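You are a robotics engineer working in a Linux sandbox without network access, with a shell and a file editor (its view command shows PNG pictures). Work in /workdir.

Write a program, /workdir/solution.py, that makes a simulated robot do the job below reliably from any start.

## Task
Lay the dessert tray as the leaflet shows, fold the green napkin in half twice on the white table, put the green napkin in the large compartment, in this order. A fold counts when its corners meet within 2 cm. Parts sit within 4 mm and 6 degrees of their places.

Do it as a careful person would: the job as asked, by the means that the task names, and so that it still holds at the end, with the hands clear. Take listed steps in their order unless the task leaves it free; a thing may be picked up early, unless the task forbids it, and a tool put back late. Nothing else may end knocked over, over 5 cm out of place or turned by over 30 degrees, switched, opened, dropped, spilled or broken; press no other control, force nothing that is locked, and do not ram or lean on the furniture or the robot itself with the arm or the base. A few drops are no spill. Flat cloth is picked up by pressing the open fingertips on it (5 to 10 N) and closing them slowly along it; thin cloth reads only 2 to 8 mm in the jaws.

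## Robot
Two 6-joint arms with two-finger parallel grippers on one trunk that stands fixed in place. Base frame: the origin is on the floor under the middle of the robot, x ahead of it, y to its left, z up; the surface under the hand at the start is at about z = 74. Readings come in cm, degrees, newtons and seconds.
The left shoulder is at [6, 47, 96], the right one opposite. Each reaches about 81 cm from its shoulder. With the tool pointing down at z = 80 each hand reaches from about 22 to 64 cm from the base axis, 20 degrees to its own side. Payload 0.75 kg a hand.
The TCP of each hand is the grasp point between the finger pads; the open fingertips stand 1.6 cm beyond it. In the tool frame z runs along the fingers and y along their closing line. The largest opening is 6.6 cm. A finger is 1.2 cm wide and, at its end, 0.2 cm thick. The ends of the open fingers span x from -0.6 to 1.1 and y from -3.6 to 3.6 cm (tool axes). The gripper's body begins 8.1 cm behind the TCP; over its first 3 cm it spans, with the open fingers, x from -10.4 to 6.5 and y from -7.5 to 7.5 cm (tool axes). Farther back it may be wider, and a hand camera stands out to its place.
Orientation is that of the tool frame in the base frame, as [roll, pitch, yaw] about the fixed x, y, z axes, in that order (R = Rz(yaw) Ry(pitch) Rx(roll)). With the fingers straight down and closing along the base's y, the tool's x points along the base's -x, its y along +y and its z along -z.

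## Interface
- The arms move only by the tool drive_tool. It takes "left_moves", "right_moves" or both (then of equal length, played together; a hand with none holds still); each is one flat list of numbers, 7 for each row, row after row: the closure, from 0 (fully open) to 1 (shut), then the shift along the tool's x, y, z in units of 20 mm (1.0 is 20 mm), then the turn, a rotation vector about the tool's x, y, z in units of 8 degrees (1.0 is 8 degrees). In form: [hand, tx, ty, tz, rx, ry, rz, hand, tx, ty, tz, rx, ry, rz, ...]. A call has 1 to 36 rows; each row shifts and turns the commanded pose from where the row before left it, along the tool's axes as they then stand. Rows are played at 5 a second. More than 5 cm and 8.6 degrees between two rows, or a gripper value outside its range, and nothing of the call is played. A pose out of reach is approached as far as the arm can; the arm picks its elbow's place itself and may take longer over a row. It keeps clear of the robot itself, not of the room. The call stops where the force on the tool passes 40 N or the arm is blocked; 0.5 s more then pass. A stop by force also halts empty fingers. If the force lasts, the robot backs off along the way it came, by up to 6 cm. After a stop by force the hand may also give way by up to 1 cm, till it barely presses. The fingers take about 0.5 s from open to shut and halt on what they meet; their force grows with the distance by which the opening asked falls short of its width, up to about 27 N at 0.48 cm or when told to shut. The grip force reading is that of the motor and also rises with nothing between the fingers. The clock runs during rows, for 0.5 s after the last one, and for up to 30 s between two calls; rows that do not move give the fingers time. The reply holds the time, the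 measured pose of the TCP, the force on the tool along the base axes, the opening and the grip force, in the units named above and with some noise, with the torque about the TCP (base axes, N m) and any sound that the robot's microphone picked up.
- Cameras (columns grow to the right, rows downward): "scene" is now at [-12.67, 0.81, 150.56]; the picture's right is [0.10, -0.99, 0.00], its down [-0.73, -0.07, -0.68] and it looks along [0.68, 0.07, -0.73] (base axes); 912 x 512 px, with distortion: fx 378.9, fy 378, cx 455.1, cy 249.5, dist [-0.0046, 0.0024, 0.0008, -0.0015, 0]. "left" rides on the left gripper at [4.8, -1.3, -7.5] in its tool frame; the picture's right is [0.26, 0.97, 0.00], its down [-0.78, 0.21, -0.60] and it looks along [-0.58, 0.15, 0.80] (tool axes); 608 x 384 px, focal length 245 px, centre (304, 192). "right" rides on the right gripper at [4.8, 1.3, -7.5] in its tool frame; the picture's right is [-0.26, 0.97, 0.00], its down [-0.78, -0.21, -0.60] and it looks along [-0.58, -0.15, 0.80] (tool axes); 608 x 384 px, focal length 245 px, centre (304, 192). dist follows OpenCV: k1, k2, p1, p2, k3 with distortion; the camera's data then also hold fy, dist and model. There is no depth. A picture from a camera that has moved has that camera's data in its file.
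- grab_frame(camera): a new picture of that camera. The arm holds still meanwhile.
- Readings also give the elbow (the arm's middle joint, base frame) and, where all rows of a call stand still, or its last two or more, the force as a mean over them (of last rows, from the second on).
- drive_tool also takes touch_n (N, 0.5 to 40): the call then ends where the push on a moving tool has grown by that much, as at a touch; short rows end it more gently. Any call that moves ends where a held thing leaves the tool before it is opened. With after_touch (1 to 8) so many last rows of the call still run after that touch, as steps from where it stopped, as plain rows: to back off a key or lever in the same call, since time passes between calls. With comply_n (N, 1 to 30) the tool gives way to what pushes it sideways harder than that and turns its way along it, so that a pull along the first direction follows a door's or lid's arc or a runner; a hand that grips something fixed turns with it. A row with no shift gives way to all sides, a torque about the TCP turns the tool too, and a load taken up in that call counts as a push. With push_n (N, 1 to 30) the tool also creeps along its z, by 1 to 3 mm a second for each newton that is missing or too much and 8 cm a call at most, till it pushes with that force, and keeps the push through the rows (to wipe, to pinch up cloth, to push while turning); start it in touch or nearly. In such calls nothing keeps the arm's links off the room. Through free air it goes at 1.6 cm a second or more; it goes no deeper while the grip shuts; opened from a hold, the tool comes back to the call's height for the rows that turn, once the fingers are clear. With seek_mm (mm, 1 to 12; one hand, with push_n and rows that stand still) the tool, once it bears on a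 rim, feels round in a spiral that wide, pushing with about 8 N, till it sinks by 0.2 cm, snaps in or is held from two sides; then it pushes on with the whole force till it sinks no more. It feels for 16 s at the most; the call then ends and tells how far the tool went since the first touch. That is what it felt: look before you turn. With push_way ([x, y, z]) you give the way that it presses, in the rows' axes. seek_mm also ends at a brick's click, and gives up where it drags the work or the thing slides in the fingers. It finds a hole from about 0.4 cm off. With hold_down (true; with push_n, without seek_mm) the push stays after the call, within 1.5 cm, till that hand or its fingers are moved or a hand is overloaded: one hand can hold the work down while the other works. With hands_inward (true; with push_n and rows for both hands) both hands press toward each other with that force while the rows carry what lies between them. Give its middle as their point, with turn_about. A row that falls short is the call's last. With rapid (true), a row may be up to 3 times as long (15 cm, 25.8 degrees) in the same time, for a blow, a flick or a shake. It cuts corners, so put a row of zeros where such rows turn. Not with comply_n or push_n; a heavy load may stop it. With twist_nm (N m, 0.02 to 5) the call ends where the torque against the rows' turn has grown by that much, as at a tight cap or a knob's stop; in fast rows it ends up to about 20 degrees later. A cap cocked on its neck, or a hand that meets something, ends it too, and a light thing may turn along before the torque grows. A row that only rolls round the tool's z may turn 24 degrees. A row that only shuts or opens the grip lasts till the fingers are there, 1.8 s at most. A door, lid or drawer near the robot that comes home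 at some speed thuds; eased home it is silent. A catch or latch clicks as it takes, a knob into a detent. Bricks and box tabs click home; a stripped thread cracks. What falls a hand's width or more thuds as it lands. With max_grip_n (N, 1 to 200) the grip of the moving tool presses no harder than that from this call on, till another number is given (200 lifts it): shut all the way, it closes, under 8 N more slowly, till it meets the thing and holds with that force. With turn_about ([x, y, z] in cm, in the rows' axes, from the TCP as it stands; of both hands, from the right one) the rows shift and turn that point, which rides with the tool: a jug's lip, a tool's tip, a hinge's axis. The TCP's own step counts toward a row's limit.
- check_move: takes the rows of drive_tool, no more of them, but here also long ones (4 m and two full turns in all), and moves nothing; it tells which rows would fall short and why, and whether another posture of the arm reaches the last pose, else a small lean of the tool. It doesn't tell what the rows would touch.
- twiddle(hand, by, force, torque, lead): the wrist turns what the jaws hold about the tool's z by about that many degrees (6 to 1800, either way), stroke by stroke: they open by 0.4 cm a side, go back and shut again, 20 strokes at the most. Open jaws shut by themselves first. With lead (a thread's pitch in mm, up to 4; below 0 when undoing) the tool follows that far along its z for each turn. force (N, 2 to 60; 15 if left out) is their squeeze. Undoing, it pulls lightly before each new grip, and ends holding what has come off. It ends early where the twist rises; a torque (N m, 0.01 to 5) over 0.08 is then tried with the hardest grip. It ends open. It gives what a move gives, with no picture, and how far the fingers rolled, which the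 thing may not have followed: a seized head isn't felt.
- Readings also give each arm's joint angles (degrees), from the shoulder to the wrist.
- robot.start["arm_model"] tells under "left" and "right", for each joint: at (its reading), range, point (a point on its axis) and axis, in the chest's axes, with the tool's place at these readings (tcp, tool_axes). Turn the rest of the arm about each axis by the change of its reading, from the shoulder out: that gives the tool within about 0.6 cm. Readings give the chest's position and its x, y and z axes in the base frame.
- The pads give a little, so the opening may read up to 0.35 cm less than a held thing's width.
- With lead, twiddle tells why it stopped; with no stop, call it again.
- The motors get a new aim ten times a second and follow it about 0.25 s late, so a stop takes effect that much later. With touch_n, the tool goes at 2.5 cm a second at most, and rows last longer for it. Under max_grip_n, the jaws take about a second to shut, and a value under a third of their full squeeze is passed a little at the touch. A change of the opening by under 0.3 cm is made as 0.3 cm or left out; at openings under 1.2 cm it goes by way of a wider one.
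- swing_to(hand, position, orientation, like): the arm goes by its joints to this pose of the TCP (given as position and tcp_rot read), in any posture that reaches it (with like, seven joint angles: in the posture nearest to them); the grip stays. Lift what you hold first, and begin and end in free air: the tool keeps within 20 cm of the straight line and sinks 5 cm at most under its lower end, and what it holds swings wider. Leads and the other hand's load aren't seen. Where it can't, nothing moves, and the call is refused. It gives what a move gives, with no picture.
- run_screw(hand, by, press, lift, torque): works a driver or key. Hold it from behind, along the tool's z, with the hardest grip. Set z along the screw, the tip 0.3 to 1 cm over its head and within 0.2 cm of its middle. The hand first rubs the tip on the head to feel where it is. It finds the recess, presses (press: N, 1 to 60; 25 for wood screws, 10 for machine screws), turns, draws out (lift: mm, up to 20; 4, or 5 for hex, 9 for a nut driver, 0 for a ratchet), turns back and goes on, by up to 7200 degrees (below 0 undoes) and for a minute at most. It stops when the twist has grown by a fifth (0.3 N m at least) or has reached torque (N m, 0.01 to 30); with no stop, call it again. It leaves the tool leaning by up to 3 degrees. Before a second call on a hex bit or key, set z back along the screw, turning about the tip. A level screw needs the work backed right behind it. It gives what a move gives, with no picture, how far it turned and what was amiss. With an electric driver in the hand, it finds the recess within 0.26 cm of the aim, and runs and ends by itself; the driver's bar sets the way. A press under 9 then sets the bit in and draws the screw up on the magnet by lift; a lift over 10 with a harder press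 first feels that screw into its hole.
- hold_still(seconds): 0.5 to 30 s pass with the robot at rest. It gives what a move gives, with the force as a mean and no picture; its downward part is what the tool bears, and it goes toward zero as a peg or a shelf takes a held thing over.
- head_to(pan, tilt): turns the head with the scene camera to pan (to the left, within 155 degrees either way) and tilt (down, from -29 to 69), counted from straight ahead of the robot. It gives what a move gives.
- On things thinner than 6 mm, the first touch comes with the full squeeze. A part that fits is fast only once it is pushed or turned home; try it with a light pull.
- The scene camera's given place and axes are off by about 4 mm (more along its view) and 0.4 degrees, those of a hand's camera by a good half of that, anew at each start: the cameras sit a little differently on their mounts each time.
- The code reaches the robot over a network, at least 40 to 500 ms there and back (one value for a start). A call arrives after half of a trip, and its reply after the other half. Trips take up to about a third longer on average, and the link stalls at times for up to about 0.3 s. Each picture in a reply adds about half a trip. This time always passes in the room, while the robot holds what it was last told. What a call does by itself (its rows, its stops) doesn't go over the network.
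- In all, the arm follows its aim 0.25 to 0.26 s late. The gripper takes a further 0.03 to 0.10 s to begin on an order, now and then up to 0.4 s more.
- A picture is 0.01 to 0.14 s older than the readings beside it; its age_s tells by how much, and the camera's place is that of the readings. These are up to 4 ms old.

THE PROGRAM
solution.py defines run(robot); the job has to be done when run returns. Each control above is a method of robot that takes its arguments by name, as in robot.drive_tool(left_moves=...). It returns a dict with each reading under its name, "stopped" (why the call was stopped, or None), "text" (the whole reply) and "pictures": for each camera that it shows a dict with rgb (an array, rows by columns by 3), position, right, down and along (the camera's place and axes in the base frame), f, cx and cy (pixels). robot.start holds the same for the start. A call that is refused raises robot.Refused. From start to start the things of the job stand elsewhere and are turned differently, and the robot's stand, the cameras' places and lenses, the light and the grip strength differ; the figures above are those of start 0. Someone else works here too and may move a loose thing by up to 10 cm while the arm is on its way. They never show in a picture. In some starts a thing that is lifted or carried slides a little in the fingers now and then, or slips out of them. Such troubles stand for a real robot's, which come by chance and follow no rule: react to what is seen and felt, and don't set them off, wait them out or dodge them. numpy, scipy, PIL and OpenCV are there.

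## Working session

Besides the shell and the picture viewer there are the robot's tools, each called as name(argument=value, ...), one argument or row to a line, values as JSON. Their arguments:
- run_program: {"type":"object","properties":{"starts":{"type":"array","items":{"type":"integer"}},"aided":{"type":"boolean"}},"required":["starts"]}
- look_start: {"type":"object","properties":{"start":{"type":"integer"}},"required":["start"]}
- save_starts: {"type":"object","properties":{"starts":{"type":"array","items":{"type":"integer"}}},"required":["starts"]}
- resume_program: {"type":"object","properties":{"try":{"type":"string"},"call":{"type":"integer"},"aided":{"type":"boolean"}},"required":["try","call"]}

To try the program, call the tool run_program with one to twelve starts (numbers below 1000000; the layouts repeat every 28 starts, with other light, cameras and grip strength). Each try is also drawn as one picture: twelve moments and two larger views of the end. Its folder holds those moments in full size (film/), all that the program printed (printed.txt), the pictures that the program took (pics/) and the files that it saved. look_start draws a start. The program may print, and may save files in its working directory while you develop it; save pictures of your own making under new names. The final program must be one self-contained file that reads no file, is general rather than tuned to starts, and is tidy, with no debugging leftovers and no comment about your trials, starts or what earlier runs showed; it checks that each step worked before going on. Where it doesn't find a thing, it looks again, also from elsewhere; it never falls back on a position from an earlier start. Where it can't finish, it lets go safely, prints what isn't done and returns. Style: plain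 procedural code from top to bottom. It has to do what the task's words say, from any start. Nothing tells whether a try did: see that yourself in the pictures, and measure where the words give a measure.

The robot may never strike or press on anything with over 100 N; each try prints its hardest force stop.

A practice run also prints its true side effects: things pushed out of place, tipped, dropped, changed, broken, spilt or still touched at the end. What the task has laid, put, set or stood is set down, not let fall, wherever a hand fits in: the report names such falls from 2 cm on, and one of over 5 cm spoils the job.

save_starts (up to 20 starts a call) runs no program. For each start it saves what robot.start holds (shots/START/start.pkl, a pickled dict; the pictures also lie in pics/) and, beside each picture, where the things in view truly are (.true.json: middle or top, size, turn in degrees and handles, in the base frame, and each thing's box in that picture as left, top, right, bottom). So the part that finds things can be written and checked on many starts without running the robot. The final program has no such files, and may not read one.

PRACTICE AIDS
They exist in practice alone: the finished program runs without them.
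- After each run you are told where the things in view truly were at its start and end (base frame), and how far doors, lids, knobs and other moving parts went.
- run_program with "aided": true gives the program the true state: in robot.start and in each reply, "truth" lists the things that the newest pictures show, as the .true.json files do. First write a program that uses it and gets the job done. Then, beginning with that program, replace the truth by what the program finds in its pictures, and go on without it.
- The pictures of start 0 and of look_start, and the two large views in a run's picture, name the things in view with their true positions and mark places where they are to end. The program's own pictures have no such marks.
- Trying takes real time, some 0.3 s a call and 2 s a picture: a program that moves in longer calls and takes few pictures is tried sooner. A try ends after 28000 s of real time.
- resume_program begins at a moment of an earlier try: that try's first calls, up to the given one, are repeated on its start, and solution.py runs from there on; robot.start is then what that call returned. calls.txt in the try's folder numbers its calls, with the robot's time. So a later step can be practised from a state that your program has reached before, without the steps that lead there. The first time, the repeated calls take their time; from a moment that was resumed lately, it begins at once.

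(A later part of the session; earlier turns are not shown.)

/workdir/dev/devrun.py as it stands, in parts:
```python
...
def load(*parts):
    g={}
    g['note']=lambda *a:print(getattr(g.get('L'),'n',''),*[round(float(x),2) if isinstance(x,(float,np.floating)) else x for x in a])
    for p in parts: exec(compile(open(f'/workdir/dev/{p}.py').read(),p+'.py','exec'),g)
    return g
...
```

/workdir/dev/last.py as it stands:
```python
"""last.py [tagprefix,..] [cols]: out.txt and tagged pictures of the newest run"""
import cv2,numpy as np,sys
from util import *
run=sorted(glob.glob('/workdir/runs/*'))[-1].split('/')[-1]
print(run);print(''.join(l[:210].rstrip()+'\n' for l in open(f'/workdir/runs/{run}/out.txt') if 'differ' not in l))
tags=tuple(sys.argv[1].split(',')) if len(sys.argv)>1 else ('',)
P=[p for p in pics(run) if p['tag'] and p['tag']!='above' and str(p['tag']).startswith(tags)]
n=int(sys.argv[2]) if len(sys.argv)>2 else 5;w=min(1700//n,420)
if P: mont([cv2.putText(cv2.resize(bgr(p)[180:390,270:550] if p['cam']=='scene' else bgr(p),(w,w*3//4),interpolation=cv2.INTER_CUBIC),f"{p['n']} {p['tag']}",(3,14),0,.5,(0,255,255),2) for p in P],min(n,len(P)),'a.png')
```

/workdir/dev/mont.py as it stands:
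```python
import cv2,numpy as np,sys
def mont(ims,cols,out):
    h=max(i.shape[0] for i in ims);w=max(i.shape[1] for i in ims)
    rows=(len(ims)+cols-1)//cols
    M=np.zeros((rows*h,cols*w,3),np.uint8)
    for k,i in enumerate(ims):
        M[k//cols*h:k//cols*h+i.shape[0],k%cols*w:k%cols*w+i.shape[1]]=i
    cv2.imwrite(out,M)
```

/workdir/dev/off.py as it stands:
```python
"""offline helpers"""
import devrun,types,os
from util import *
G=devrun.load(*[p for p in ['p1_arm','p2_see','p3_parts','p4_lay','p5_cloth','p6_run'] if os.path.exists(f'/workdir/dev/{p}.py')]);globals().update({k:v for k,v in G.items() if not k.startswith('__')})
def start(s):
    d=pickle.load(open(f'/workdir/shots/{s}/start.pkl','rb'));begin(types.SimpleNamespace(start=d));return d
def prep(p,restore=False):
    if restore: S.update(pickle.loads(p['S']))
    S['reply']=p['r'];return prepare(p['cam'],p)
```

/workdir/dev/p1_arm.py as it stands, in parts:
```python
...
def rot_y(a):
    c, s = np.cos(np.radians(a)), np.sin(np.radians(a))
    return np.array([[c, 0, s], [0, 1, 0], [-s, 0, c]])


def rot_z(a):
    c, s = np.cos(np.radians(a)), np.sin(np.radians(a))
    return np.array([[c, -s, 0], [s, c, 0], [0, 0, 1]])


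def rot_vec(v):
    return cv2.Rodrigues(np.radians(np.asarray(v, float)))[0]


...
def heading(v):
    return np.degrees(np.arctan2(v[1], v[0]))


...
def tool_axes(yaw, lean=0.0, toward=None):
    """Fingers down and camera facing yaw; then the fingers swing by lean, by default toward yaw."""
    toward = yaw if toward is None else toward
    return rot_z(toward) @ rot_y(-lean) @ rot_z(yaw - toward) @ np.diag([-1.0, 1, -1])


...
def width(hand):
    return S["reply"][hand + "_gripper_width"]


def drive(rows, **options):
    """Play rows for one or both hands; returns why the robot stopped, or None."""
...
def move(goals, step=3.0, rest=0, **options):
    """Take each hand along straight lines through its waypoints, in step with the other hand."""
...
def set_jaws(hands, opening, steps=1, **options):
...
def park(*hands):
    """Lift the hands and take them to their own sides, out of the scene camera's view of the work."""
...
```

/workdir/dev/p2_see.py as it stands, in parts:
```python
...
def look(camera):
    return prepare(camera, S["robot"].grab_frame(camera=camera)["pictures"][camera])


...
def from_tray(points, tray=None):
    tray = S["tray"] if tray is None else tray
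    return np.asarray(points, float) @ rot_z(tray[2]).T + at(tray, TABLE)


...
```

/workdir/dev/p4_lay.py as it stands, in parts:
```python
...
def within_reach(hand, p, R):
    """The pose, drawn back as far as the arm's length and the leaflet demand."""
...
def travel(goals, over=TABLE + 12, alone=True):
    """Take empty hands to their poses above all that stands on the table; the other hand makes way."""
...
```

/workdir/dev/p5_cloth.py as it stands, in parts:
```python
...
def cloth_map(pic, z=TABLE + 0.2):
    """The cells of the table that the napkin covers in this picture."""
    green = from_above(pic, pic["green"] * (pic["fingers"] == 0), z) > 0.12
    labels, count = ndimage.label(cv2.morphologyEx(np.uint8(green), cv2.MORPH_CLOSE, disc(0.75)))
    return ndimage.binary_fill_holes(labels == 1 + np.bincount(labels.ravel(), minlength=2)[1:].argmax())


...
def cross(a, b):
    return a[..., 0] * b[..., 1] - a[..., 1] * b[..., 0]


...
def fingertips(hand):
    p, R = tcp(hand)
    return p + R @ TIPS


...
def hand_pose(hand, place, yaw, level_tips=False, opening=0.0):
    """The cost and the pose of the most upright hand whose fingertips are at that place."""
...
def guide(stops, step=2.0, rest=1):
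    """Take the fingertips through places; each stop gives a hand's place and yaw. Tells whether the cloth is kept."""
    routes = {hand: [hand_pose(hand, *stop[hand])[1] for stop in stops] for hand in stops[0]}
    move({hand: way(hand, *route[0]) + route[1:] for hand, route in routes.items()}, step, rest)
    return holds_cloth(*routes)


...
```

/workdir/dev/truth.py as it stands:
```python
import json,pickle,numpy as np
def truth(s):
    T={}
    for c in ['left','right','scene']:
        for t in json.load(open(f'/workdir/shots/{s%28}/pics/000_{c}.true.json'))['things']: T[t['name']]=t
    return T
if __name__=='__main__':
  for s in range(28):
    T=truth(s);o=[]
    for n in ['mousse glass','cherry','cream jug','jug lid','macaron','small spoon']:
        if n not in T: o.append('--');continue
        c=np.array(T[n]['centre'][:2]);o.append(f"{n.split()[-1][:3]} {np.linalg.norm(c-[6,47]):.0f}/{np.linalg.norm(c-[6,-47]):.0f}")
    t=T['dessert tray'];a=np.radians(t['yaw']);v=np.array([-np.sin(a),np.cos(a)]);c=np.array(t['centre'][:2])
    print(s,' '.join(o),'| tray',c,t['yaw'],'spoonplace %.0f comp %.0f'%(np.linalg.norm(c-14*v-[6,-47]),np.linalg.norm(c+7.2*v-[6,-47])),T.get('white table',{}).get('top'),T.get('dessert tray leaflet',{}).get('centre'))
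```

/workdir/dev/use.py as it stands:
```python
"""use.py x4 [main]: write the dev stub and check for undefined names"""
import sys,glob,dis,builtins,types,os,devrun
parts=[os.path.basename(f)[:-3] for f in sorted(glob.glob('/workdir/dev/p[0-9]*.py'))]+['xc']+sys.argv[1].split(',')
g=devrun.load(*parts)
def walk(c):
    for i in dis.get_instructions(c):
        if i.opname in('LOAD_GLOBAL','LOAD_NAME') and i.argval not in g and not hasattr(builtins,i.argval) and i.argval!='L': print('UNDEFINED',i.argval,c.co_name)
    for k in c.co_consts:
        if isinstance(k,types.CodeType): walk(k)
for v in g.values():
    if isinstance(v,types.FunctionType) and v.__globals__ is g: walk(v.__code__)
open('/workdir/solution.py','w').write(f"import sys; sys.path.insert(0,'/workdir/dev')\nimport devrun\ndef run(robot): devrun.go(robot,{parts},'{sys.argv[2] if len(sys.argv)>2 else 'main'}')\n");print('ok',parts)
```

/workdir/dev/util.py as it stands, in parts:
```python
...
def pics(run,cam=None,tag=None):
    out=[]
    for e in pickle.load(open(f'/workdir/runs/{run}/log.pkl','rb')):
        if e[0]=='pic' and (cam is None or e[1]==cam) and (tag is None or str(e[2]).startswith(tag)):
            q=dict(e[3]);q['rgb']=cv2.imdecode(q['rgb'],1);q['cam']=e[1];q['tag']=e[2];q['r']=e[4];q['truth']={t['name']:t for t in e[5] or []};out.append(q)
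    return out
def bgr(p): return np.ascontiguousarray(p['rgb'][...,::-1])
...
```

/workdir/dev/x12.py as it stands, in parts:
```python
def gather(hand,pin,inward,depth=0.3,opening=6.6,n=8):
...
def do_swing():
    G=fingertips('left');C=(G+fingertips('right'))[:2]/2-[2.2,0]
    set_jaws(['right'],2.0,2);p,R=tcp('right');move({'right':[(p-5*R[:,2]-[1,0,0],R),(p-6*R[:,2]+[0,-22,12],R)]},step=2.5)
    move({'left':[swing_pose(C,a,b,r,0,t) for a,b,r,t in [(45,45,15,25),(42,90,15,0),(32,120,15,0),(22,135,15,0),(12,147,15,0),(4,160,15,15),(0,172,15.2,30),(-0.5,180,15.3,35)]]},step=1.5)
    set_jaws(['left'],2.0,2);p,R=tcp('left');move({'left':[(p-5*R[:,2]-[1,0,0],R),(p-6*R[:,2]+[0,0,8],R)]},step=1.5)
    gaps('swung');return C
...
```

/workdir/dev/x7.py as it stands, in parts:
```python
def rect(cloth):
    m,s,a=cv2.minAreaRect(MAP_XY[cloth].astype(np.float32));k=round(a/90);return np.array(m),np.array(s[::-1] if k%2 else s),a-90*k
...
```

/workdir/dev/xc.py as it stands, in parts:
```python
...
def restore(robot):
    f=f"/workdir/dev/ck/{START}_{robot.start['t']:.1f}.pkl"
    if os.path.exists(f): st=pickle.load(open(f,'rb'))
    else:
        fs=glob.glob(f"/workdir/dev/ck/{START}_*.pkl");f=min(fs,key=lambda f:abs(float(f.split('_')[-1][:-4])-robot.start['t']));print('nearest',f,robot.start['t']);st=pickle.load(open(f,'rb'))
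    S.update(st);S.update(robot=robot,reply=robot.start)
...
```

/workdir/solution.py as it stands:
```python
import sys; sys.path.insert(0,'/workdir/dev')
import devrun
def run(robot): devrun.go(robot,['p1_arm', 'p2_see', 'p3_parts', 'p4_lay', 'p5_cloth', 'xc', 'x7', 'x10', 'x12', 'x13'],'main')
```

View /workdir/dev/a.png

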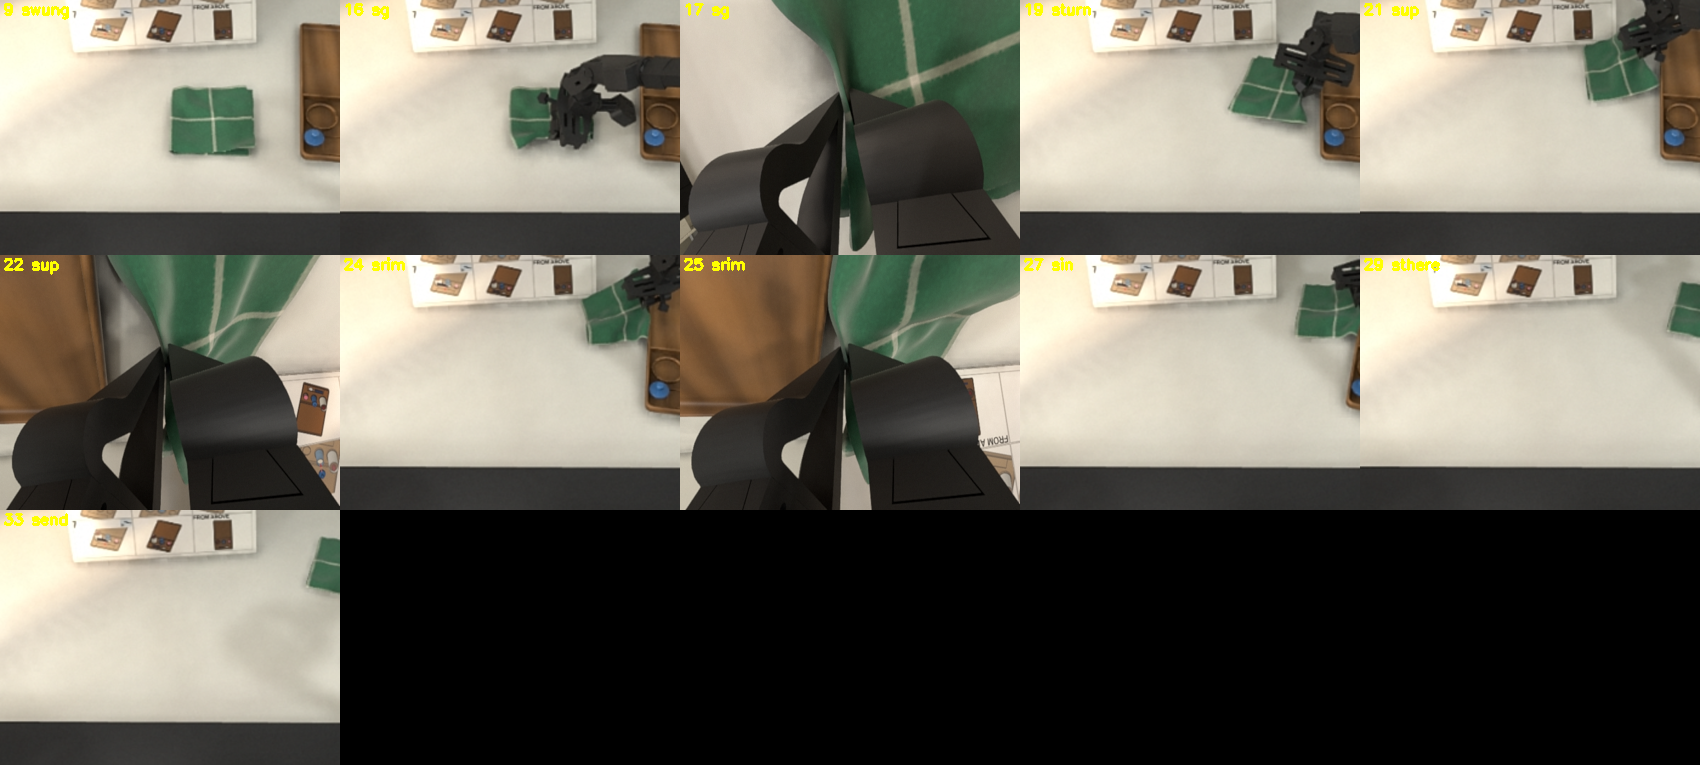

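```bash
cd /workdir/dev; cat util.py | head -40; python - <<'E'
from off import *
import pickle
log=pickle.load(open('/workdir/runs/037_start0/log.pkl','rb'))
P=[p for p in pics('037_start0') if p['n']>=19]
for e in log:
    if e[0]=='pic' and e[3]['n']>=19:
        S.update(pickle.loads(e[3]['S']));S['reply']=e[4];p,R=tcp('right');T={t['name']:t for t in e[5]}
        print(e[3]['n'],fingertips('right'),'lean',np.degrees(np.arccos(-R[2,2])).round(),T[TRAY]['centre'],T[TRAY]['yaw'],e[4]['right_force'])
mont([cv2.resize(bgr(p)[130:330,430:700],(567,420),interpolation=cv2.INTER_CUBIC) for p in P if p['cam']=='scene'],3,'a.png')
E
```

```text
import pickle,cv2,numpy as np,glob
from mont import mont
from truth import truth
def pics(run,cam=None,tag=None):
    out=[]
    for e in pickle.load(open(f'/workdir/runs/{run}/log.pkl','rb')):
        if e[0]=='pic' and (cam is None or e[1]==cam) and (tag is None or str(e[2]).startswith(tag)):
            q=dict(e[3]);q['rgb']=cv2.imdecode(q['rgb'],1);q['cam']=e[1];q['tag']=e[2];q['r']=e[4];q['truth']={t['name']:t for t in e[5] or []};out.append(q)
    return out
def bgr(p): return np.ascontiguousarray(p['rgb'][...,::-1])
np.set_printoptions(precision=2,suppress=True,linewidth=200)
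19 [ 46.61 -10.57  74.94] lean 10.0 [49.9, -26.4, 75.0] -95.0 [-14.0, -11.8, 2.8]
21 [ 55.19 -10.56  77.59] lean 20.0 [49.9, -26.4, 75.0] -95.0 [-18.9, -13.0, 3.0]
22 [ 55.19 -10.56  77.59] lean 20.0 [49.9, -26.4, 75.0] -95.0 [-18.9, -13.0, 3.0]
24 [ 56.92 -15.73  77.42] lean 20.0 [50.0, -28.1, 75.0] -98.0 [18.0, 14.5, -6.2]
25 [ 56.92 -15.73  77.42] lean 20.0 [50.0, -28.1, 75.0] -98.0 [18.0, 14.5, -6.2]
27 [ 57.32 -23.08  77.48] lean 10.0 [49.0, -34.2, 75.0] -106.0 [-17.6, -5.6, 1.9]
29 [ 56.74 -31.37  75.59] lean 10.0 [46.7, -40.7, 75.0] -114.0 [19.0, 8.5, -5.0]
33 [ 26.83 -66.8   98.83] lean 0.0 [46.2, -41.9, 75.0] -117.0 [0.1, -0.2, -8.0]
```

View /workdir/dev/a.png

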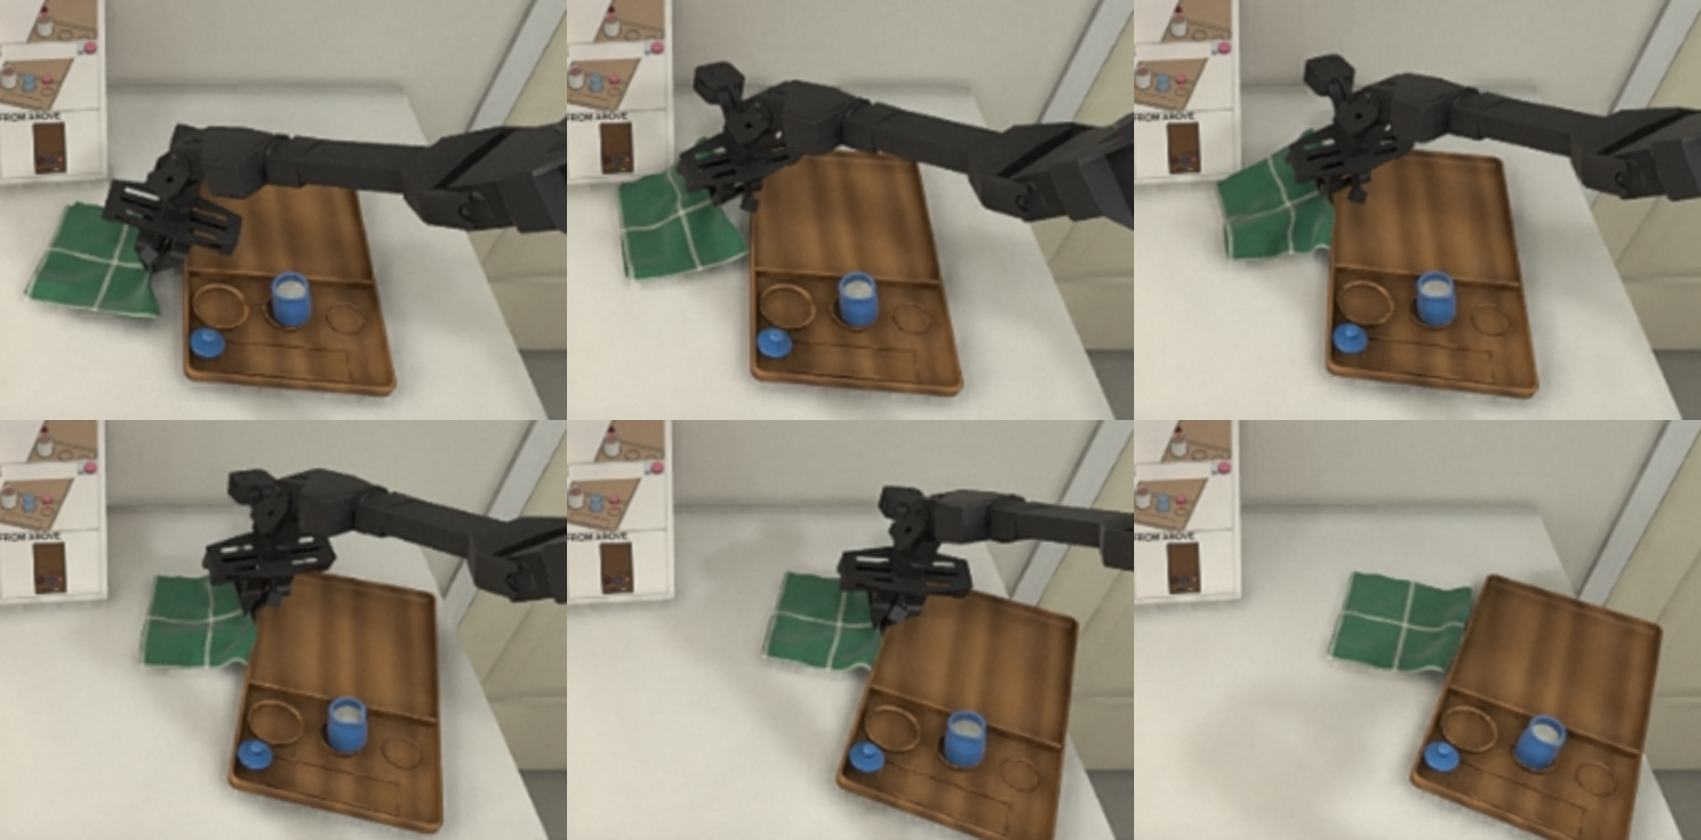

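```bash
cd /workdir/dev; cat > x13.py <<'E'
def tow(hand,yaw0,h0,stops,L_=13):
    guide([{hand:(at(np.array(A)+(L_-max(0,z-2)*0.55)*rot_z(h)[:2,0],TABLE+z),yaw0+h-h0)} for A,h,z in stops],1.2,1)
def main(robot):
    restore(robot);do_swing()
    m,s,a=rect(cloth_map(look('scene')));note(m,s,a)
    pin=m-[s[0]/2-4,0];yaw=gather('right',pin,0,depth=0.5)
    A=pin+[13,0];goal=from_tray(COMPARTMENT)[:2];note('goal',goal)
    S['relief']=S['relief']*0+TABLE
    tow('right',yaw,180,[(A-[0,k/3],180+15*k,1.0) for k in range(0,7)]+[(A-[0,2.3],290,1),(A+[2,-4],290,1),(A+[3,-5],280,5),(A+[3,-5],280,9)]);kk('up')
    tow('right',yaw,180,[(A+[4.5,-12],280,9)]);kk('rim');kk('rim','right')
    tow('right',yaw,180,[(A+[6,-18],275,9)]);kk('in')
    tow('right',yaw,180,[(goal+[0,8.5],268,6),(goal+[0,7.5],268,3)]);kk('there')
    set_jaws(['right'],4,3);p,R=tcp('right');move({'right':[(p+6*UP,R)]},step=1.2);park('right');kk('end')
E
sed -i 's/bgr(p)\[180:390,270:550\]/(bgr(p)[140:350,420:700] if len(sys.argv)>3 else bgr(p)[180:390,270:550])/; s/w=min(1700\/\/n,420)/w=min(1700\/\/n,520)/' last.py
python use.py x7,x10,x12,x13
```

```text
ok ['p1_arm', 'p2_see', 'p3_parts', 'p4_lay', 'p5_cloth', 'xc', 'x7', 'x10', 'x12', 'x13']
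```

resume_program(
  try="032_start0",
  call=113,
  aided=true,
)

```text
start 0: the program ran to its end; ended at 409 s after 29 calls; force stops 0; side effects: none; picture: runs/038_start0/film.png
truly, at the start (base frame, cm): dessert tray middle [49.9, -26.4, 75.0], turned -95.0 degrees; mousse glass middle [43.3, 8.3, 77.2], turned 62.0 degrees; cherry middle [34.7, 3.6, 75.0], turned -52.0 degrees; cream jug middle [46.9, -6.0, 76.5], turned -125.0 degrees; jug lid middle [55.7, -5.9, 75.3], turned -72.0 degrees; macaron middle [55.5, 1.4, 75.0], turned -144.0 degrees; small spoon middle [28.4, 12.0, 74.5], turned 133.0 degrees; green napkin middle [46.1, 29.7, 76.3], its own corners [[51.5, 28.7, 74.1], [48.9, 20.3, 74.1], [41.5, 24.0, 74.1], [47.7, 41.0, 74.1]], 21% lying open; white table top [52.5, 10.0, 74.0], turned -90.0 degrees; large compartment top [57.1, -27.1, 74.5], turned -95.0 degrees; dessert tray leaflet middle [71.9, 15.4, 87.3], turned -86.0 degrees
truly, at the end (base frame, cm): dessert tray middle [49.9, -26.4, 75.0], turned -95.0 degrees; mousse glass middle [60.5, 80.9, 77.2], turned 132.0 degrees; cherry middle [47.5, 82.1, 75.0], turned 45.0 degrees; cream jug middle [41.4, -26.3, 77.5], turned -143.0 degrees; jug lid middle [36.8, -16.5, 75.9], turned -68.0 degrees; macaron middle [42.3, 82.2, 75.0], turned -58.0 degrees; small spoon middle [36.8, 79.2, 74.5], turned -120.0 degrees; green napkin middle [57.8, -27.3, 74.9], its own corners [[65.8, -19.4, 74.7], [66.1, -20.3, 74.8], [66.6, -20.7, 74.8], [65.8, -20.2, 75.2]], 26% lying open; white table top [52.5, 10.0, 74.0], turned -90.0 degrees; large compartment top [57.1, -27.1, 74.5], turned -95.0 degrees
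truly, parts that move: light switch rocker turns from -7 (shut) to 7 (open) degrees: 7 at the start, 7 to 7 on the way, 7 at the end
```

```bash
cd /workdir/dev; python last.py sup,srim,sin,sthere,send 3 r
```

```text
038_start0
9 swung open 0.27 top 75.9 [[49.6, -4.2, 74.1], [50.0, -4.6, 74.2], [49.8, -5.0, 74.2], [50.8, -3.7, 74.5]] w 1.98 1.98 real 79
9 GAPS swung [0.6 0.4 1.7 1.4 0.8 1.2]
10 CHECKPOINT swung 363.5
11 [41.5   3.75] [17. 17.] 0.0
15 GATHER 1.05 -90 lean -20 f 2.9 tips [-0.13  0.2   0.03] w 0.63
15 goal [ 57.07 -27.03]
18 up K [63.4 -2.2 74.2] [[-0.3, 0.5], [0.2, -0.1], [0.4, -0.4], [-0.3, 0.0]] gap 1.14 open 0.17 0.57
20 rim K [ 65.8 -10.4  74.3] [[-0.2, 0.8], [0.2, -0.0], [0.5, -0.6], [-0.3, -0.1]] gap 1.59 open 0.16 0.57
21 rim K [ 65.8 -10.4  74.3] [[-0.2, 0.8], [0.2, -0.0], [0.5, -0.6], [-0.3, -0.1]] gap 1.59 open 0.16 0.57
23 in K [ 65.8 -14.6  74.9] [[-0.2, 0.4], [0.1, -0.1], [0.5, -0.4], [-0.3, 0.1]] gap 1.53 open 0.18 0.57
25 there K [ 66.1 -20.3  74.9] [[-0.3, 0.8], [0.0, -0.1], [0.5, -0.5], [-0.3, -0.1]] gap 1.53 open 0.23 0.57
29 end K [ 66.1 -20.2  74.9] [[-0.3, 0.8], [0.0, -0.1], [0.5, -0.5], [-0.3, -0.0]] gap 1.53 open 0.26 3.96
real 270
```

View /workdir/dev/a.png

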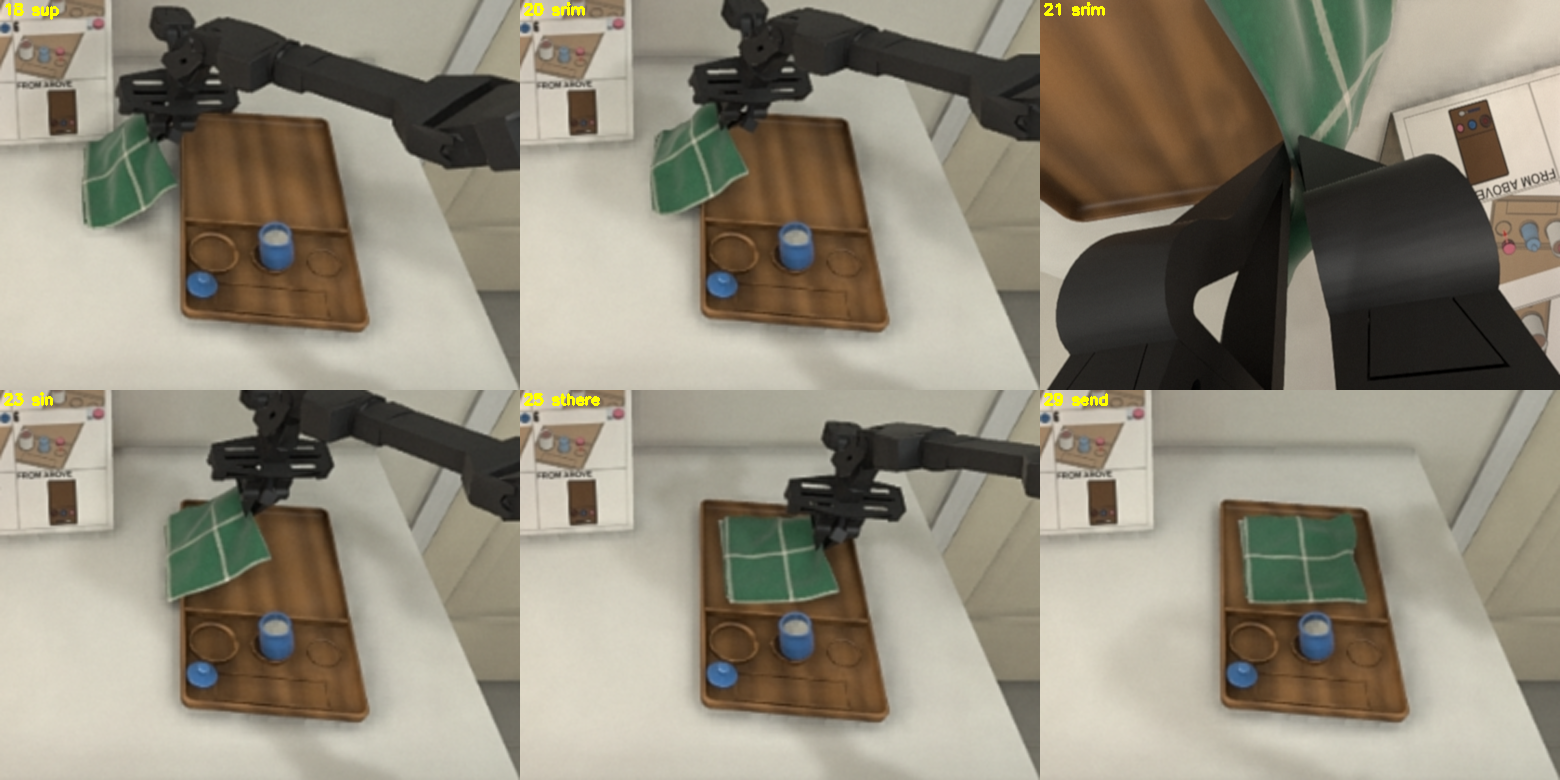

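```bash
cd /workdir/dev; cat > x14.py <<'E'
def main(robot):
    restore(robot);do_swing()
    m,s,a=rect(cloth_map(look('scene')));note(m,s,a)
    pin=m-[s[0]/2-4,0];yaw=gather('right',pin,0,depth=0.5)
    def go(stops,rest=1):
        P=[]
        for dx,z,roll in stops:
            R=rot_y(-roll)@tool_axes(yaw,-10);P.append((at(pin+[dx,0],TABLE+z)-R@TIPS,R))
        move({'right':P},1.2,rest)
    go([(0,1,0),(1.5,5,10),(3.8,9,30)]);kk('9')
    go([(6,12,50),(8,15,60)]);kk('15')
    go([(8,22,60)],3);kk('22');kk('22','right')
    go([(8,15,60),(5,12,50),(1,9,30)]);kk('d9')
    go([(-1.5,5,10),(-3.5,1.5,0)]);kk('d1')
    set_jaws(['right'],4,3);p,R=tcp('right');move({'right':[(p+6*UP,R)]},step=1.2);park('right');kk('end')
E
python use.py x7,x10,x12,x14
```

```text
ok ['p1_arm', 'p2_see', 'p3_parts', 'p4_lay', 'p5_cloth', 'xc', 'x7', 'x10', 'x12', 'x14']
```

resume_program(
  try="032_start0",
  call=113,
  aided=true,
)

```text
start 0: the program ran to its end; ended at 408 s after 30 calls; force stops 0; side effects: none; picture: runs/039_start0/film.png
truly, at the start (base frame, cm): dessert tray middle [49.9, -26.4, 75.0], turned -95.0 degrees; mousse glass middle [43.3, 8.3, 77.2], turned 62.0 degrees; cherry middle [34.7, 3.6, 75.0], turned -52.0 degrees; cream jug middle [46.9, -6.0, 76.5], turned -125.0 degrees; jug lid middle [55.7, -5.9, 75.3], turned -72.0 degrees; macaron middle [55.5, 1.4, 75.0], turned -144.0 degrees; small spoon middle [28.4, 12.0, 74.5], turned 133.0 degrees; green napkin middle [46.1, 29.7, 76.3], its own corners [[51.5, 28.7, 74.1], [48.9, 20.3, 74.1], [41.5, 24.0, 74.1], [47.7, 41.0, 74.1]], 21% lying open; white table top [52.5, 10.0, 74.0], turned -90.0 degrees; large compartment top [57.1, -27.1, 74.5], turned -95.0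 degrees; dessert tray leaflet middle [71.9, 15.4, 87.3], turned -86.0 degrees
truly, at the end (base frame, cm): dessert tray middle [49.9, -26.4, 75.0], turned -95.0 degrees; mousse glass middle [60.5, 80.9, 77.2], turned 132.0 degrees; cherry middle [47.5, 82.1, 75.0], turned 45.0 degrees; cream jug middle [41.4, -26.3, 77.5], turned -143.0 degrees; jug lid middle [36.8, -16.5, 75.9], turned -68.0 degrees; macaron middle [42.3, 82.2, 75.0], turned -58.0 degrees; small spoon middle [36.8, 79.2, 74.5], turned -120.0 degrees; green napkin middle [40.8, 2.2, 75.2], its own corners [[42.8, 1.1, 74.1], [43.7, -1.3, 74.1], [43.4, -2.8, 74.1], [46.8, -5.5, 76.1]], 21% lying open; white table top [52.5, 10.0, 74.0], turned -90.0 degrees; large compartment top [57.1, -27.1, 74.5], turned -95.0 degrees
```

```bash
cd /workdir/dev; python last.py s9,s1,s2,sd,send 4
```

```text
039_start0
9 swung open 0.27 top 76.1 [[49.4, -4.3, 74.1], [49.9, -4.6, 74.2], [49.7, -5.1, 74.2], [50.6, -3.8, 74.6]] w 1.98 1.98 real 100
9 GAPS swung [0.6 0.5 1.6 1.4 0.9 1.1]
10 CHECKPOINT swung 364.5
11 [41.5   3.75] [16.5 17. ] 0.0
15 GATHER 1.06 -90 lean -20 f 2.9 tips [-0.19  0.45  0.04] w 0.21
17 9 K [49.2 -6.2 74.2] [[0.1, 0.3], [0.4, -0.1], [-0.4, -0.5], [-0.2, 0.4]] gap 0.95 open 0.18 0.21
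19 15 K [45.4 -1.5 76.1] [[-0.6, 1.7], [0.4, 0.2], [-0.5, -0.3], [0.6, -1.6]] gap 5.4 open 0.11 0.24
21 22 K [45.  -1.  82.6] [[-0.7, 1.7], [0.5, 0.1], [-0.4, -0.3], [0.7, -1.4]] gap 5.03 open 0.11 0.24
22 22 K [45.  -1.  82.6] [[-0.6, 1.7], [0.5, 0.1], [-0.4, -0.3], [0.7, -1.4]] gap 5.07 open 0.11 0.24
24 d9 K [44.3 -2.2 74.3] [[-1.4, 3.3], [-0.1, 1.1], [-0.9, -0.6], [2.5, -3.7]] gap 8.04 open 0.16 0.21
26 d1 K [44.2 -2.1 74.6] [[-1.4, 3.2], [-0.4, 0.8], [-0.8, -0.7], [2.5, -3.2]] gap 7.81 open 0.21 0.21
30 end K [44.2 -2.1 74.6] [[-1.4, 3.2], [-0.5, 0.8], [-0.8, -0.7], [2.6, -3.4]] gap 7.97 open 0.21 4.02
real 280
```

View /workdir/dev/a.png

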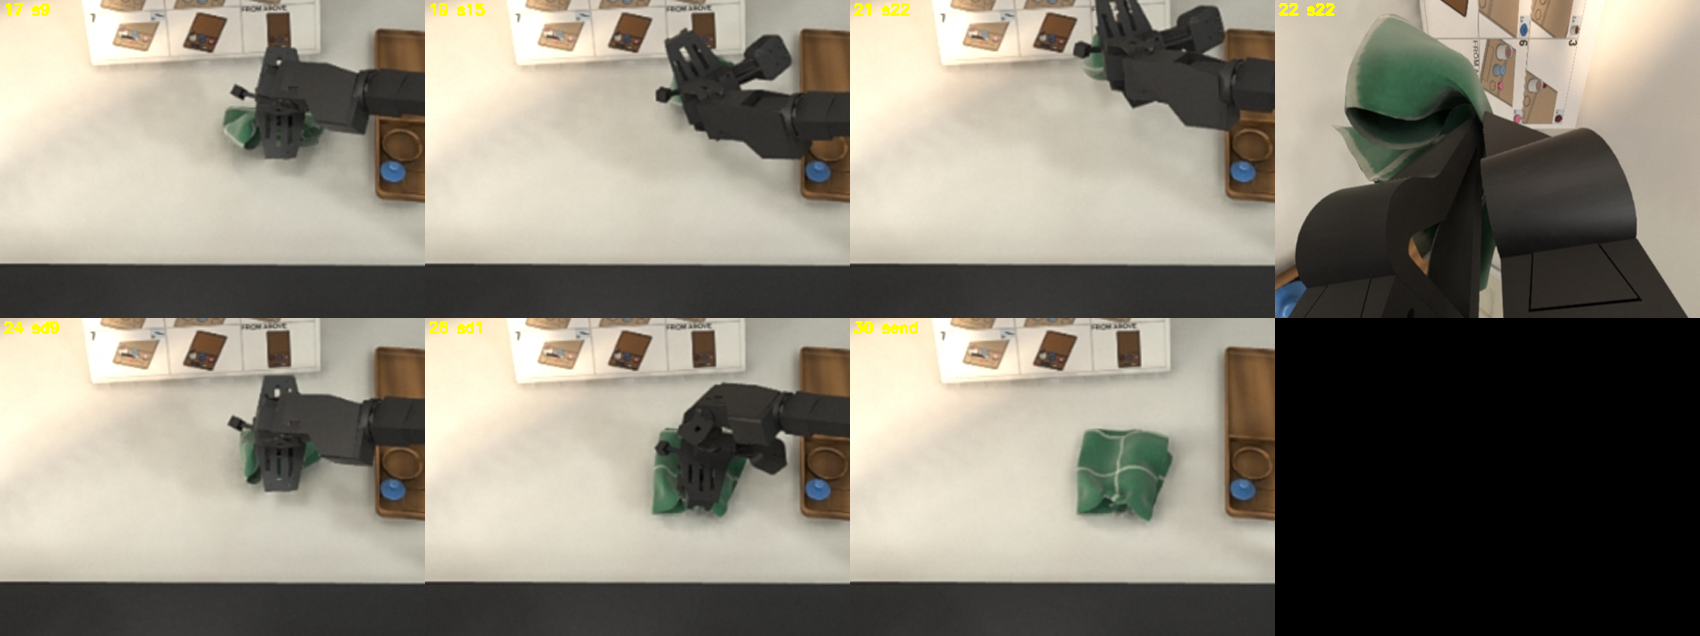

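```bash
cd /workdir/dev; grep -h GATHER ../runs/03[1-4]*/out.txt; cat > x14.py <<'E'
def gather2(hand,edge,inward,bite=4,depth=0.5,roll=0,opening=6.6,n=8):
    w=rot_z(inward)[:,0];pin=at(edge,TABLE)+bite*w
    c,(p,R)=min((hand_pose(hand,pin-opening/2*w,inward+s,True,OPENING) for s in(90,-90)),key=lambda o:o[0])
    yaw=heading(-R[:,0]);tip=TIPS-[0,opening/2*np.sign(w@R[:,1]),0];o=p+R@tip
    R=rot_vec(roll*np.cross(w,UP))@R;p=o-R@tip
    S['closure'][hand]=1-opening/OPENING
    travel({hand:within_reach(hand,p+4*UP,R)},over=TABLE+6,alone=False)
    move({hand:[(p+0.8*UP,R)]},step=1.5,rest=1);f0=S['reply'][hand+'_force'][2]
    move({hand:[(p-depth*UP,R)]},step=0.5,rest=1);f1=S['reply'][hand+'_force'][2];z=(tcp(hand)[0]+tcp(hand)[1]@tip)[2]-o[2]
    d=w*np.cos(np.radians(roll))-UP*np.sin(np.radians(roll))
    drive({hand:[np.r_[c,opening/2/n*d@R/2,0,0,0] for c in np.linspace(S['closure'][hand],1,n+1)[1:]]+[[1,0,0,0,0,0,0]]});S['closure'][hand]=1
    note('GATHER',bite,depth,roll,'f',f1-f0,'z',z,'tips',fingertips(hand)-pin,'w',width(hand))
    return yaw
def main(robot):
    restore(robot);do_swing()
    m,s,a=rect(cloth_map(look('scene')));note(m,s,a)
    e=m-[s[0]/2,0]
    for k,(bite,depth,roll,dy) in enumerate([(4,0.7,8,0),(4,0.7,8,1),(3,0.7,20,-1),(3,0.7,20,0),(5,0.9,4,1),(3,0.7,35,0),(4,0.7,35,-1)]):
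        gather2('right',e+[0,dy],0,bite,depth,roll)
        p,R=tcp('right');move({'right':[(p+[0,0,4],R)]},step=1.5);kk(f'{k}','right')
        move({'right':[(p+[-2,0,1.5],R)]},step=1.5);set_jaws(['right'],3,2);move({'right':[(p+[-5.5,0,1.5],R),(p+[-5.5,0,5],R)]},step=1.5)
    park('right');kk('end')
E
python use.py x7,x10,x12,x14
```

```text
16 GATHER 2.13 -135 lean -29 f -0.2 tips [-0.45 -0.39  7.82] w 0.0
ok ['p1_arm', 'p2_see', 'p3_parts', 'p4_lay', 'p5_cloth', 'xc', 'x7', 'x10', 'x12', 'x14']
```

resume_program(
  try="032_start0",
  call=113,
  aided=true,
)

```text
start 0: the program ran to its end; ended at 510 s after 78 calls; force stops 0; side effects: none; picture: runs/040_start0/film.png
truly, at the start (base frame, cm): dessert tray middle [49.9, -26.4, 75.0], turned -95.0 degrees; mousse glass middle [43.3, 8.3, 77.2], turned 62.0 degrees; cherry middle [34.7, 3.6, 75.0], turned -52.0 degrees; cream jug middle [46.9, -6.0, 76.5], turned -125.0 degrees; jug lid middle [55.7, -5.9, 75.3], turned -72.0 degrees; macaron middle [55.5, 1.4, 75.0], turned -144.0 degrees; small spoon middle [28.4, 12.0, 74.5], turned 133.0 degrees; green napkin middle [46.1, 29.7, 76.3], its own corners [[51.5, 28.7, 74.1], [48.9, 20.3, 74.1], [41.5, 24.0, 74.1], [47.7, 41.0, 74.1]], 21% lying open; white table top [52.5, 10.0, 74.0], turned -90.0 degrees; large compartment top [57.1, -27.1, 74.5], turned -95.0 degrees; dessert tray leaflet middle [71.9, 15.4, 87.3], turned -86.0 degrees
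truly, at the end (base frame, cm): dessert tray middle [49.9, -26.4, 75.0], turned -95.0 degrees; mousse glass middle [60.5, 80.9, 77.2], turned 132.0 degrees; cherry middle [47.5, 82.1, 75.0], turned 45.0 degrees; cream jug middle [41.4, -26.3, 77.5], turned -143.0 degrees; jug lid middle [36.8, -16.5, 75.9], turned -68.0 degrees; macaron middle [42.3, 82.2, 75.0], turned -58.0 degrees; small spoon middle [36.8, 79.2, 74.5], turned -120.0 degrees; green napkin middle [41.8, 4.0, 74.4], its own corners [[51.1, -3.5, 74.1], [51.4, -3.7, 74.4], [48.7, -4.4, 74.2], [46.4, -3.0, 74.8]], 27% lying open; white table top [52.5, 10.0, 74.0], turned -90.0 degrees; large compartment top [57.1, -27.1, 74.5], turned -95.0 degrees
```

```bash
cd /workdir/dev; python last.py s0,s1,s2,s3,s4,s5,s6,send 4
```

```text
040_start0
9 swung open 0.27 top 76.1 [[49.5, -4.2, 74.1], [50.0, -4.6, 74.2], [49.8, -5.0, 74.2], [50.7, -3.6, 74.5]] w 1.98 1.98 real 131
9 GAPS swung [0.6 0.4 1.7 1.4 0.9 1.3]
10 CHECKPOINT swung 364.7
11 [41.62  3.75] [16.75 17.  ] 0.0
15 GATHER 4 0.7 8 f 6.5 z -0.33 tips [-0.18  0.51  0.02] w 0.24
17 0 K [51.9 -3.8 74.3] [[-0.3, 0.0], [0.1, -0.2], [0.0, -0.7], [0.1, 0.8]] gap 1.56 open 0.23 0.24
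24 GATHER 4 0.7 8 f 8.9 z -0.35 tips [ 0.06  0.39 -0.02] w 0.33
26 1 K [49.9 -4.1 74.3] [[-0.2, -0.1], [0.2, -0.4], [0.0, -0.7], [-0.2, 1.2]] gap 1.97 open 0.21 0.33
33 GATHER 3 0.7 20 f 7.1 z -0.33 tips [-0.43  0.53  0.1 ] w 0.24
35 2 K [49.6 -4.  74.3] [[-0.2, -0.1], [0.2, -0.3], [0.1, -0.6], [-0.0, 1.1]] gap 1.75 open 0.24 0.24
42 GATHER 3 0.7 20 f 6.9 z -0.35 tips [-0.67  0.67  0.04] w 0.27
44 3 K [48.7 -4.4 74.3] [[-0.3, -0.1], [0.1, -0.4], [-0.1, -0.7], [0.2, 1.1]] gap 1.87 open 0.23 0.27
51 GATHER 5 0.9 4 f 5.0 z -0.16 tips [-0.13  0.6   0.02] w 0.27
53 4 K [50.4 -4.4 74.3] [[0.1, -0.0], [0.4, -0.3], [-0.4, -0.5], [-0.2, 1.0]] gap 1.57 open 0.25 0.27
61 GATHER 3 0.7 35 f 4.7 z -0.36 tips [-1.31  0.7   0.08] w 0.18
63 5 K [49.4 -3.8 74.4] [[1.1, 0.1], [1.4, -0.1], [-0.8, -0.6], [-1.6, 0.6]] gap 3.12 open 0.26 0.18
  SHORT 66 main>move>follow>drive right hand : row 3 (row 3: the arm would meet the robot's body; short by 1.2 cm and 0.0 degrees)
70 GATHER 4 0.7 35 f 4.9 z -0.33 tips [-1.21  0.62 -0.01] w 0.21
72 6 K [49.9 -3.6 74.4] [[1.2, 0.2], [1.5, -0.0], [-0.3, -0.5], [-2.3, 0.5]] gap 3.87 open 0.26 0.18
78 end K [49.4 -3.6 74.4] [[1.7, 0.2], [2.0, -0.0], [-0.7, -0.8], [-3.0, 0.7]] gap 5.06 open 0.27 3.0
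real 590
```

View /workdir/dev/a.png

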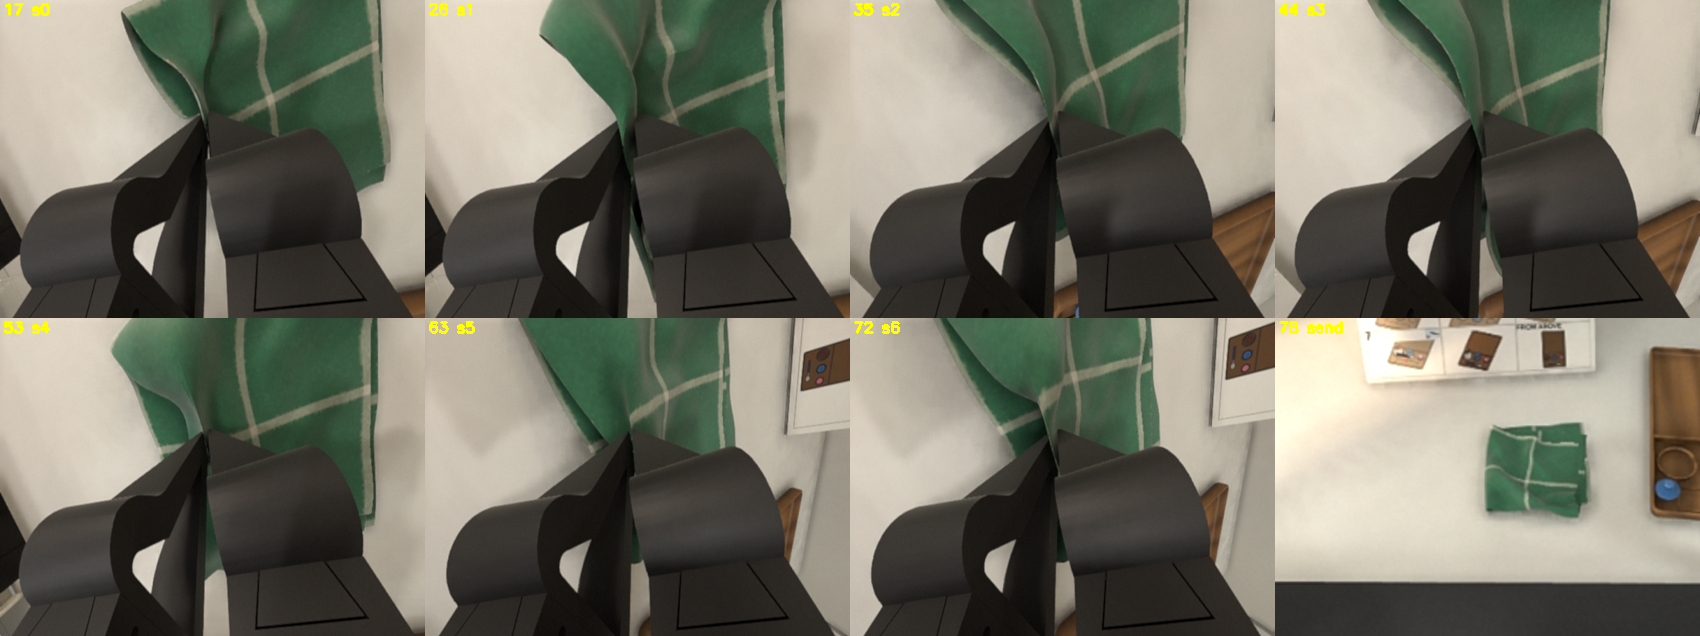

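```bash
cd /workdir/dev; cat x11.py | cut -c1-260; grep -l -i gather x*.py; grep -h -A6 GATHER ../runs/02*/out.txt | cut -c1-190 | head -40
```

```text
def corner_gaps(tag):
    L.tag='s'+tag;C=corners();L.tag='';G=fingertips('left')
    note(tag,'K',C[:,:2].round(1).tolist(),'inner-outer',(C[2]-C[3])[:2].round(1),(C[1]-C[0])[:2].round(1),'top',L.truth[NAPKIN]['top_z'],'G',G,width('left'))
def main(robot):
    restore(robot)
    G=fingertips('left');C=(G+fingertips('right'))[:2]/2-[2.2,0];P0=tcp('left')
    set_jaws(['right'],2.0,2);p,R=tcp('right');move({'right':[(p-5*R[:,2]-[1,0,0],R),(p-6*R[:,2]+[0,-22,12],R)]},step=2.5)
    def go(stops,step=1.5): move({'left':[swing_pose(C,a,b,r,0,t) for a,b,r,t in stops]},step=step)
    go([(45,45,15,25),(42,90,15,0),(32,120,15,0)]);corner_gaps('a')
    go([(22,135,15,0)]);corner_gaps('b')
    go([(12,145,15,0)]);corner_gaps('c')
    go([(4,155,15,15)]);corner_gaps('d')
    go([(0,168,15,30),(0,180,15,35)]);corner_gaps('high')
    go([(-2,160,15,20),(-3,140,15,20),(-2,160,15,30),(0,180,15,35)]);corner_gaps('lifted')
    go([(-4,180,15,35)]);corner_gaps('over')
    go([(0,180,15,35)]);corner_gaps('back')
    go([(0,180,17,35)]);corner_gaps('pull')
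    go([(0,180,13,35)]);corner_gaps('push')
    go([(0,180,15,35)]);corner_gaps('back')
    go([(4,173,15,30),(10,175,15,15),(20,175,15,0)]);corner_gaps('rev')
    go([(10,180,15,15),(4,180,15,30),(0,180,15,35)]);corner_gaps('low')
    go([(4,173,15,30),(10,170,15,15),(20,168,15,0),(30,165,15,0),(45,160,15,0)]);corner_gaps('rev')
    go([(50,130,15,0),(50,90,15,0),(50,45,15,25)]);move({'left':[P0]},step=1.5);corner_gaps('undone')
x12.py
x13.py
x14.py
x8.py
6 GATHER 0.92 57 lean 20 f 3.7 tips [0.06 0.71 0.2 ] moved [1.8 1.3 1.7 1.6] w 0.27
9 chang open 0.1 top 96.3 [[52.8, -5.4, 78.4], [55.2, -5.6, 78.5], [49.6, -3.3, 79.0], [52.4, -4.5, 78.8]] w 2.0 0.27 real 60
12 cdown open 0.23 top 79.3 [[50.5, -1.2, 74.4], [50.8, -2.0, 75.1], [46.9, -0.7, 74.1], [49.8, -0.6, 74.6]] w 2.0 0.27 real 85
16 carried open 0.25 top 77.1 [[50.6, -1.2, 74.4], [50.9, -2.0, 75.0], [47.0, -0.7, 74.1], [49.9, -0.7, 74.6]] w 2.0 2.46 real 119
16 GAPS carried [1.  4.2 2.9 0.9 3.6 1.7]
17 CHECKPOINT carried 330.4
real 120
--
6 GATHER 0.92 57 lean 20 f 3.6 tips [-0.01  0.68  0.18] moved [1.9 1.7 2.  1.8] w 0.27
7    along [14.1 14.5  9.5 12.7] aside [5.8 4.9 9.3 5.7] z [0.1 0.1 0.1 0.1]
10    along [ 0.1  1.6 -4.3 -0.2] aside [2.7 3.5 2.7 2.9] z [2.1 2.1 2.7 2.2]
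12    along [-0.1  1.2 -4.4 -0.5] aside [2.6 3.5 2.7 2.8] z [0.1 0.1 0.6 0.1]
14    along [ 2.6  3.8 -3.1  2.2] aside [3.5 4.2 2.3 3.1] z [0.  0.1 0.1 0.1]
16    along [ 5.5  7.2 -0.2  4.5] aside [3.7 4.5 2.1 3.8] z [0.  0.4 0.1 0.1]
18    along [ 9.6 10.3  4.2  8.8] aside [5.1 4.6 1.8 4.8] z [0.1 0.1 0.2 0.1]
--
6 GATHER 0.92 57 lean 20 f 2.9 tips [-0.03  1.04  0.59] moved [2.7 2.  2.6 2.6] w 0.27
7    along [14.  13.7 10.2 13. ] aside [4.  3.6 8.2 4.2] z [0.1 0.3 0.1 0.1]
9 long 19.87
10    along [ 1.   2.8 -3.  -0.7] aside [5.7 1.6 5.5 6. ] z [2.3 2.7 2.7 2.9]
13    along [14.4 14.2 11.6 13. ] aside [5.7 1.1 8.3 6.4] z [0.1 0.4 0.1 0.1]
14 short 20.31
15    along [ 0.6  3.2 -2.3  0. ] aside [5.1 1.1 5.8 6.2] z [2.  2.7 2.5 2.8]
```

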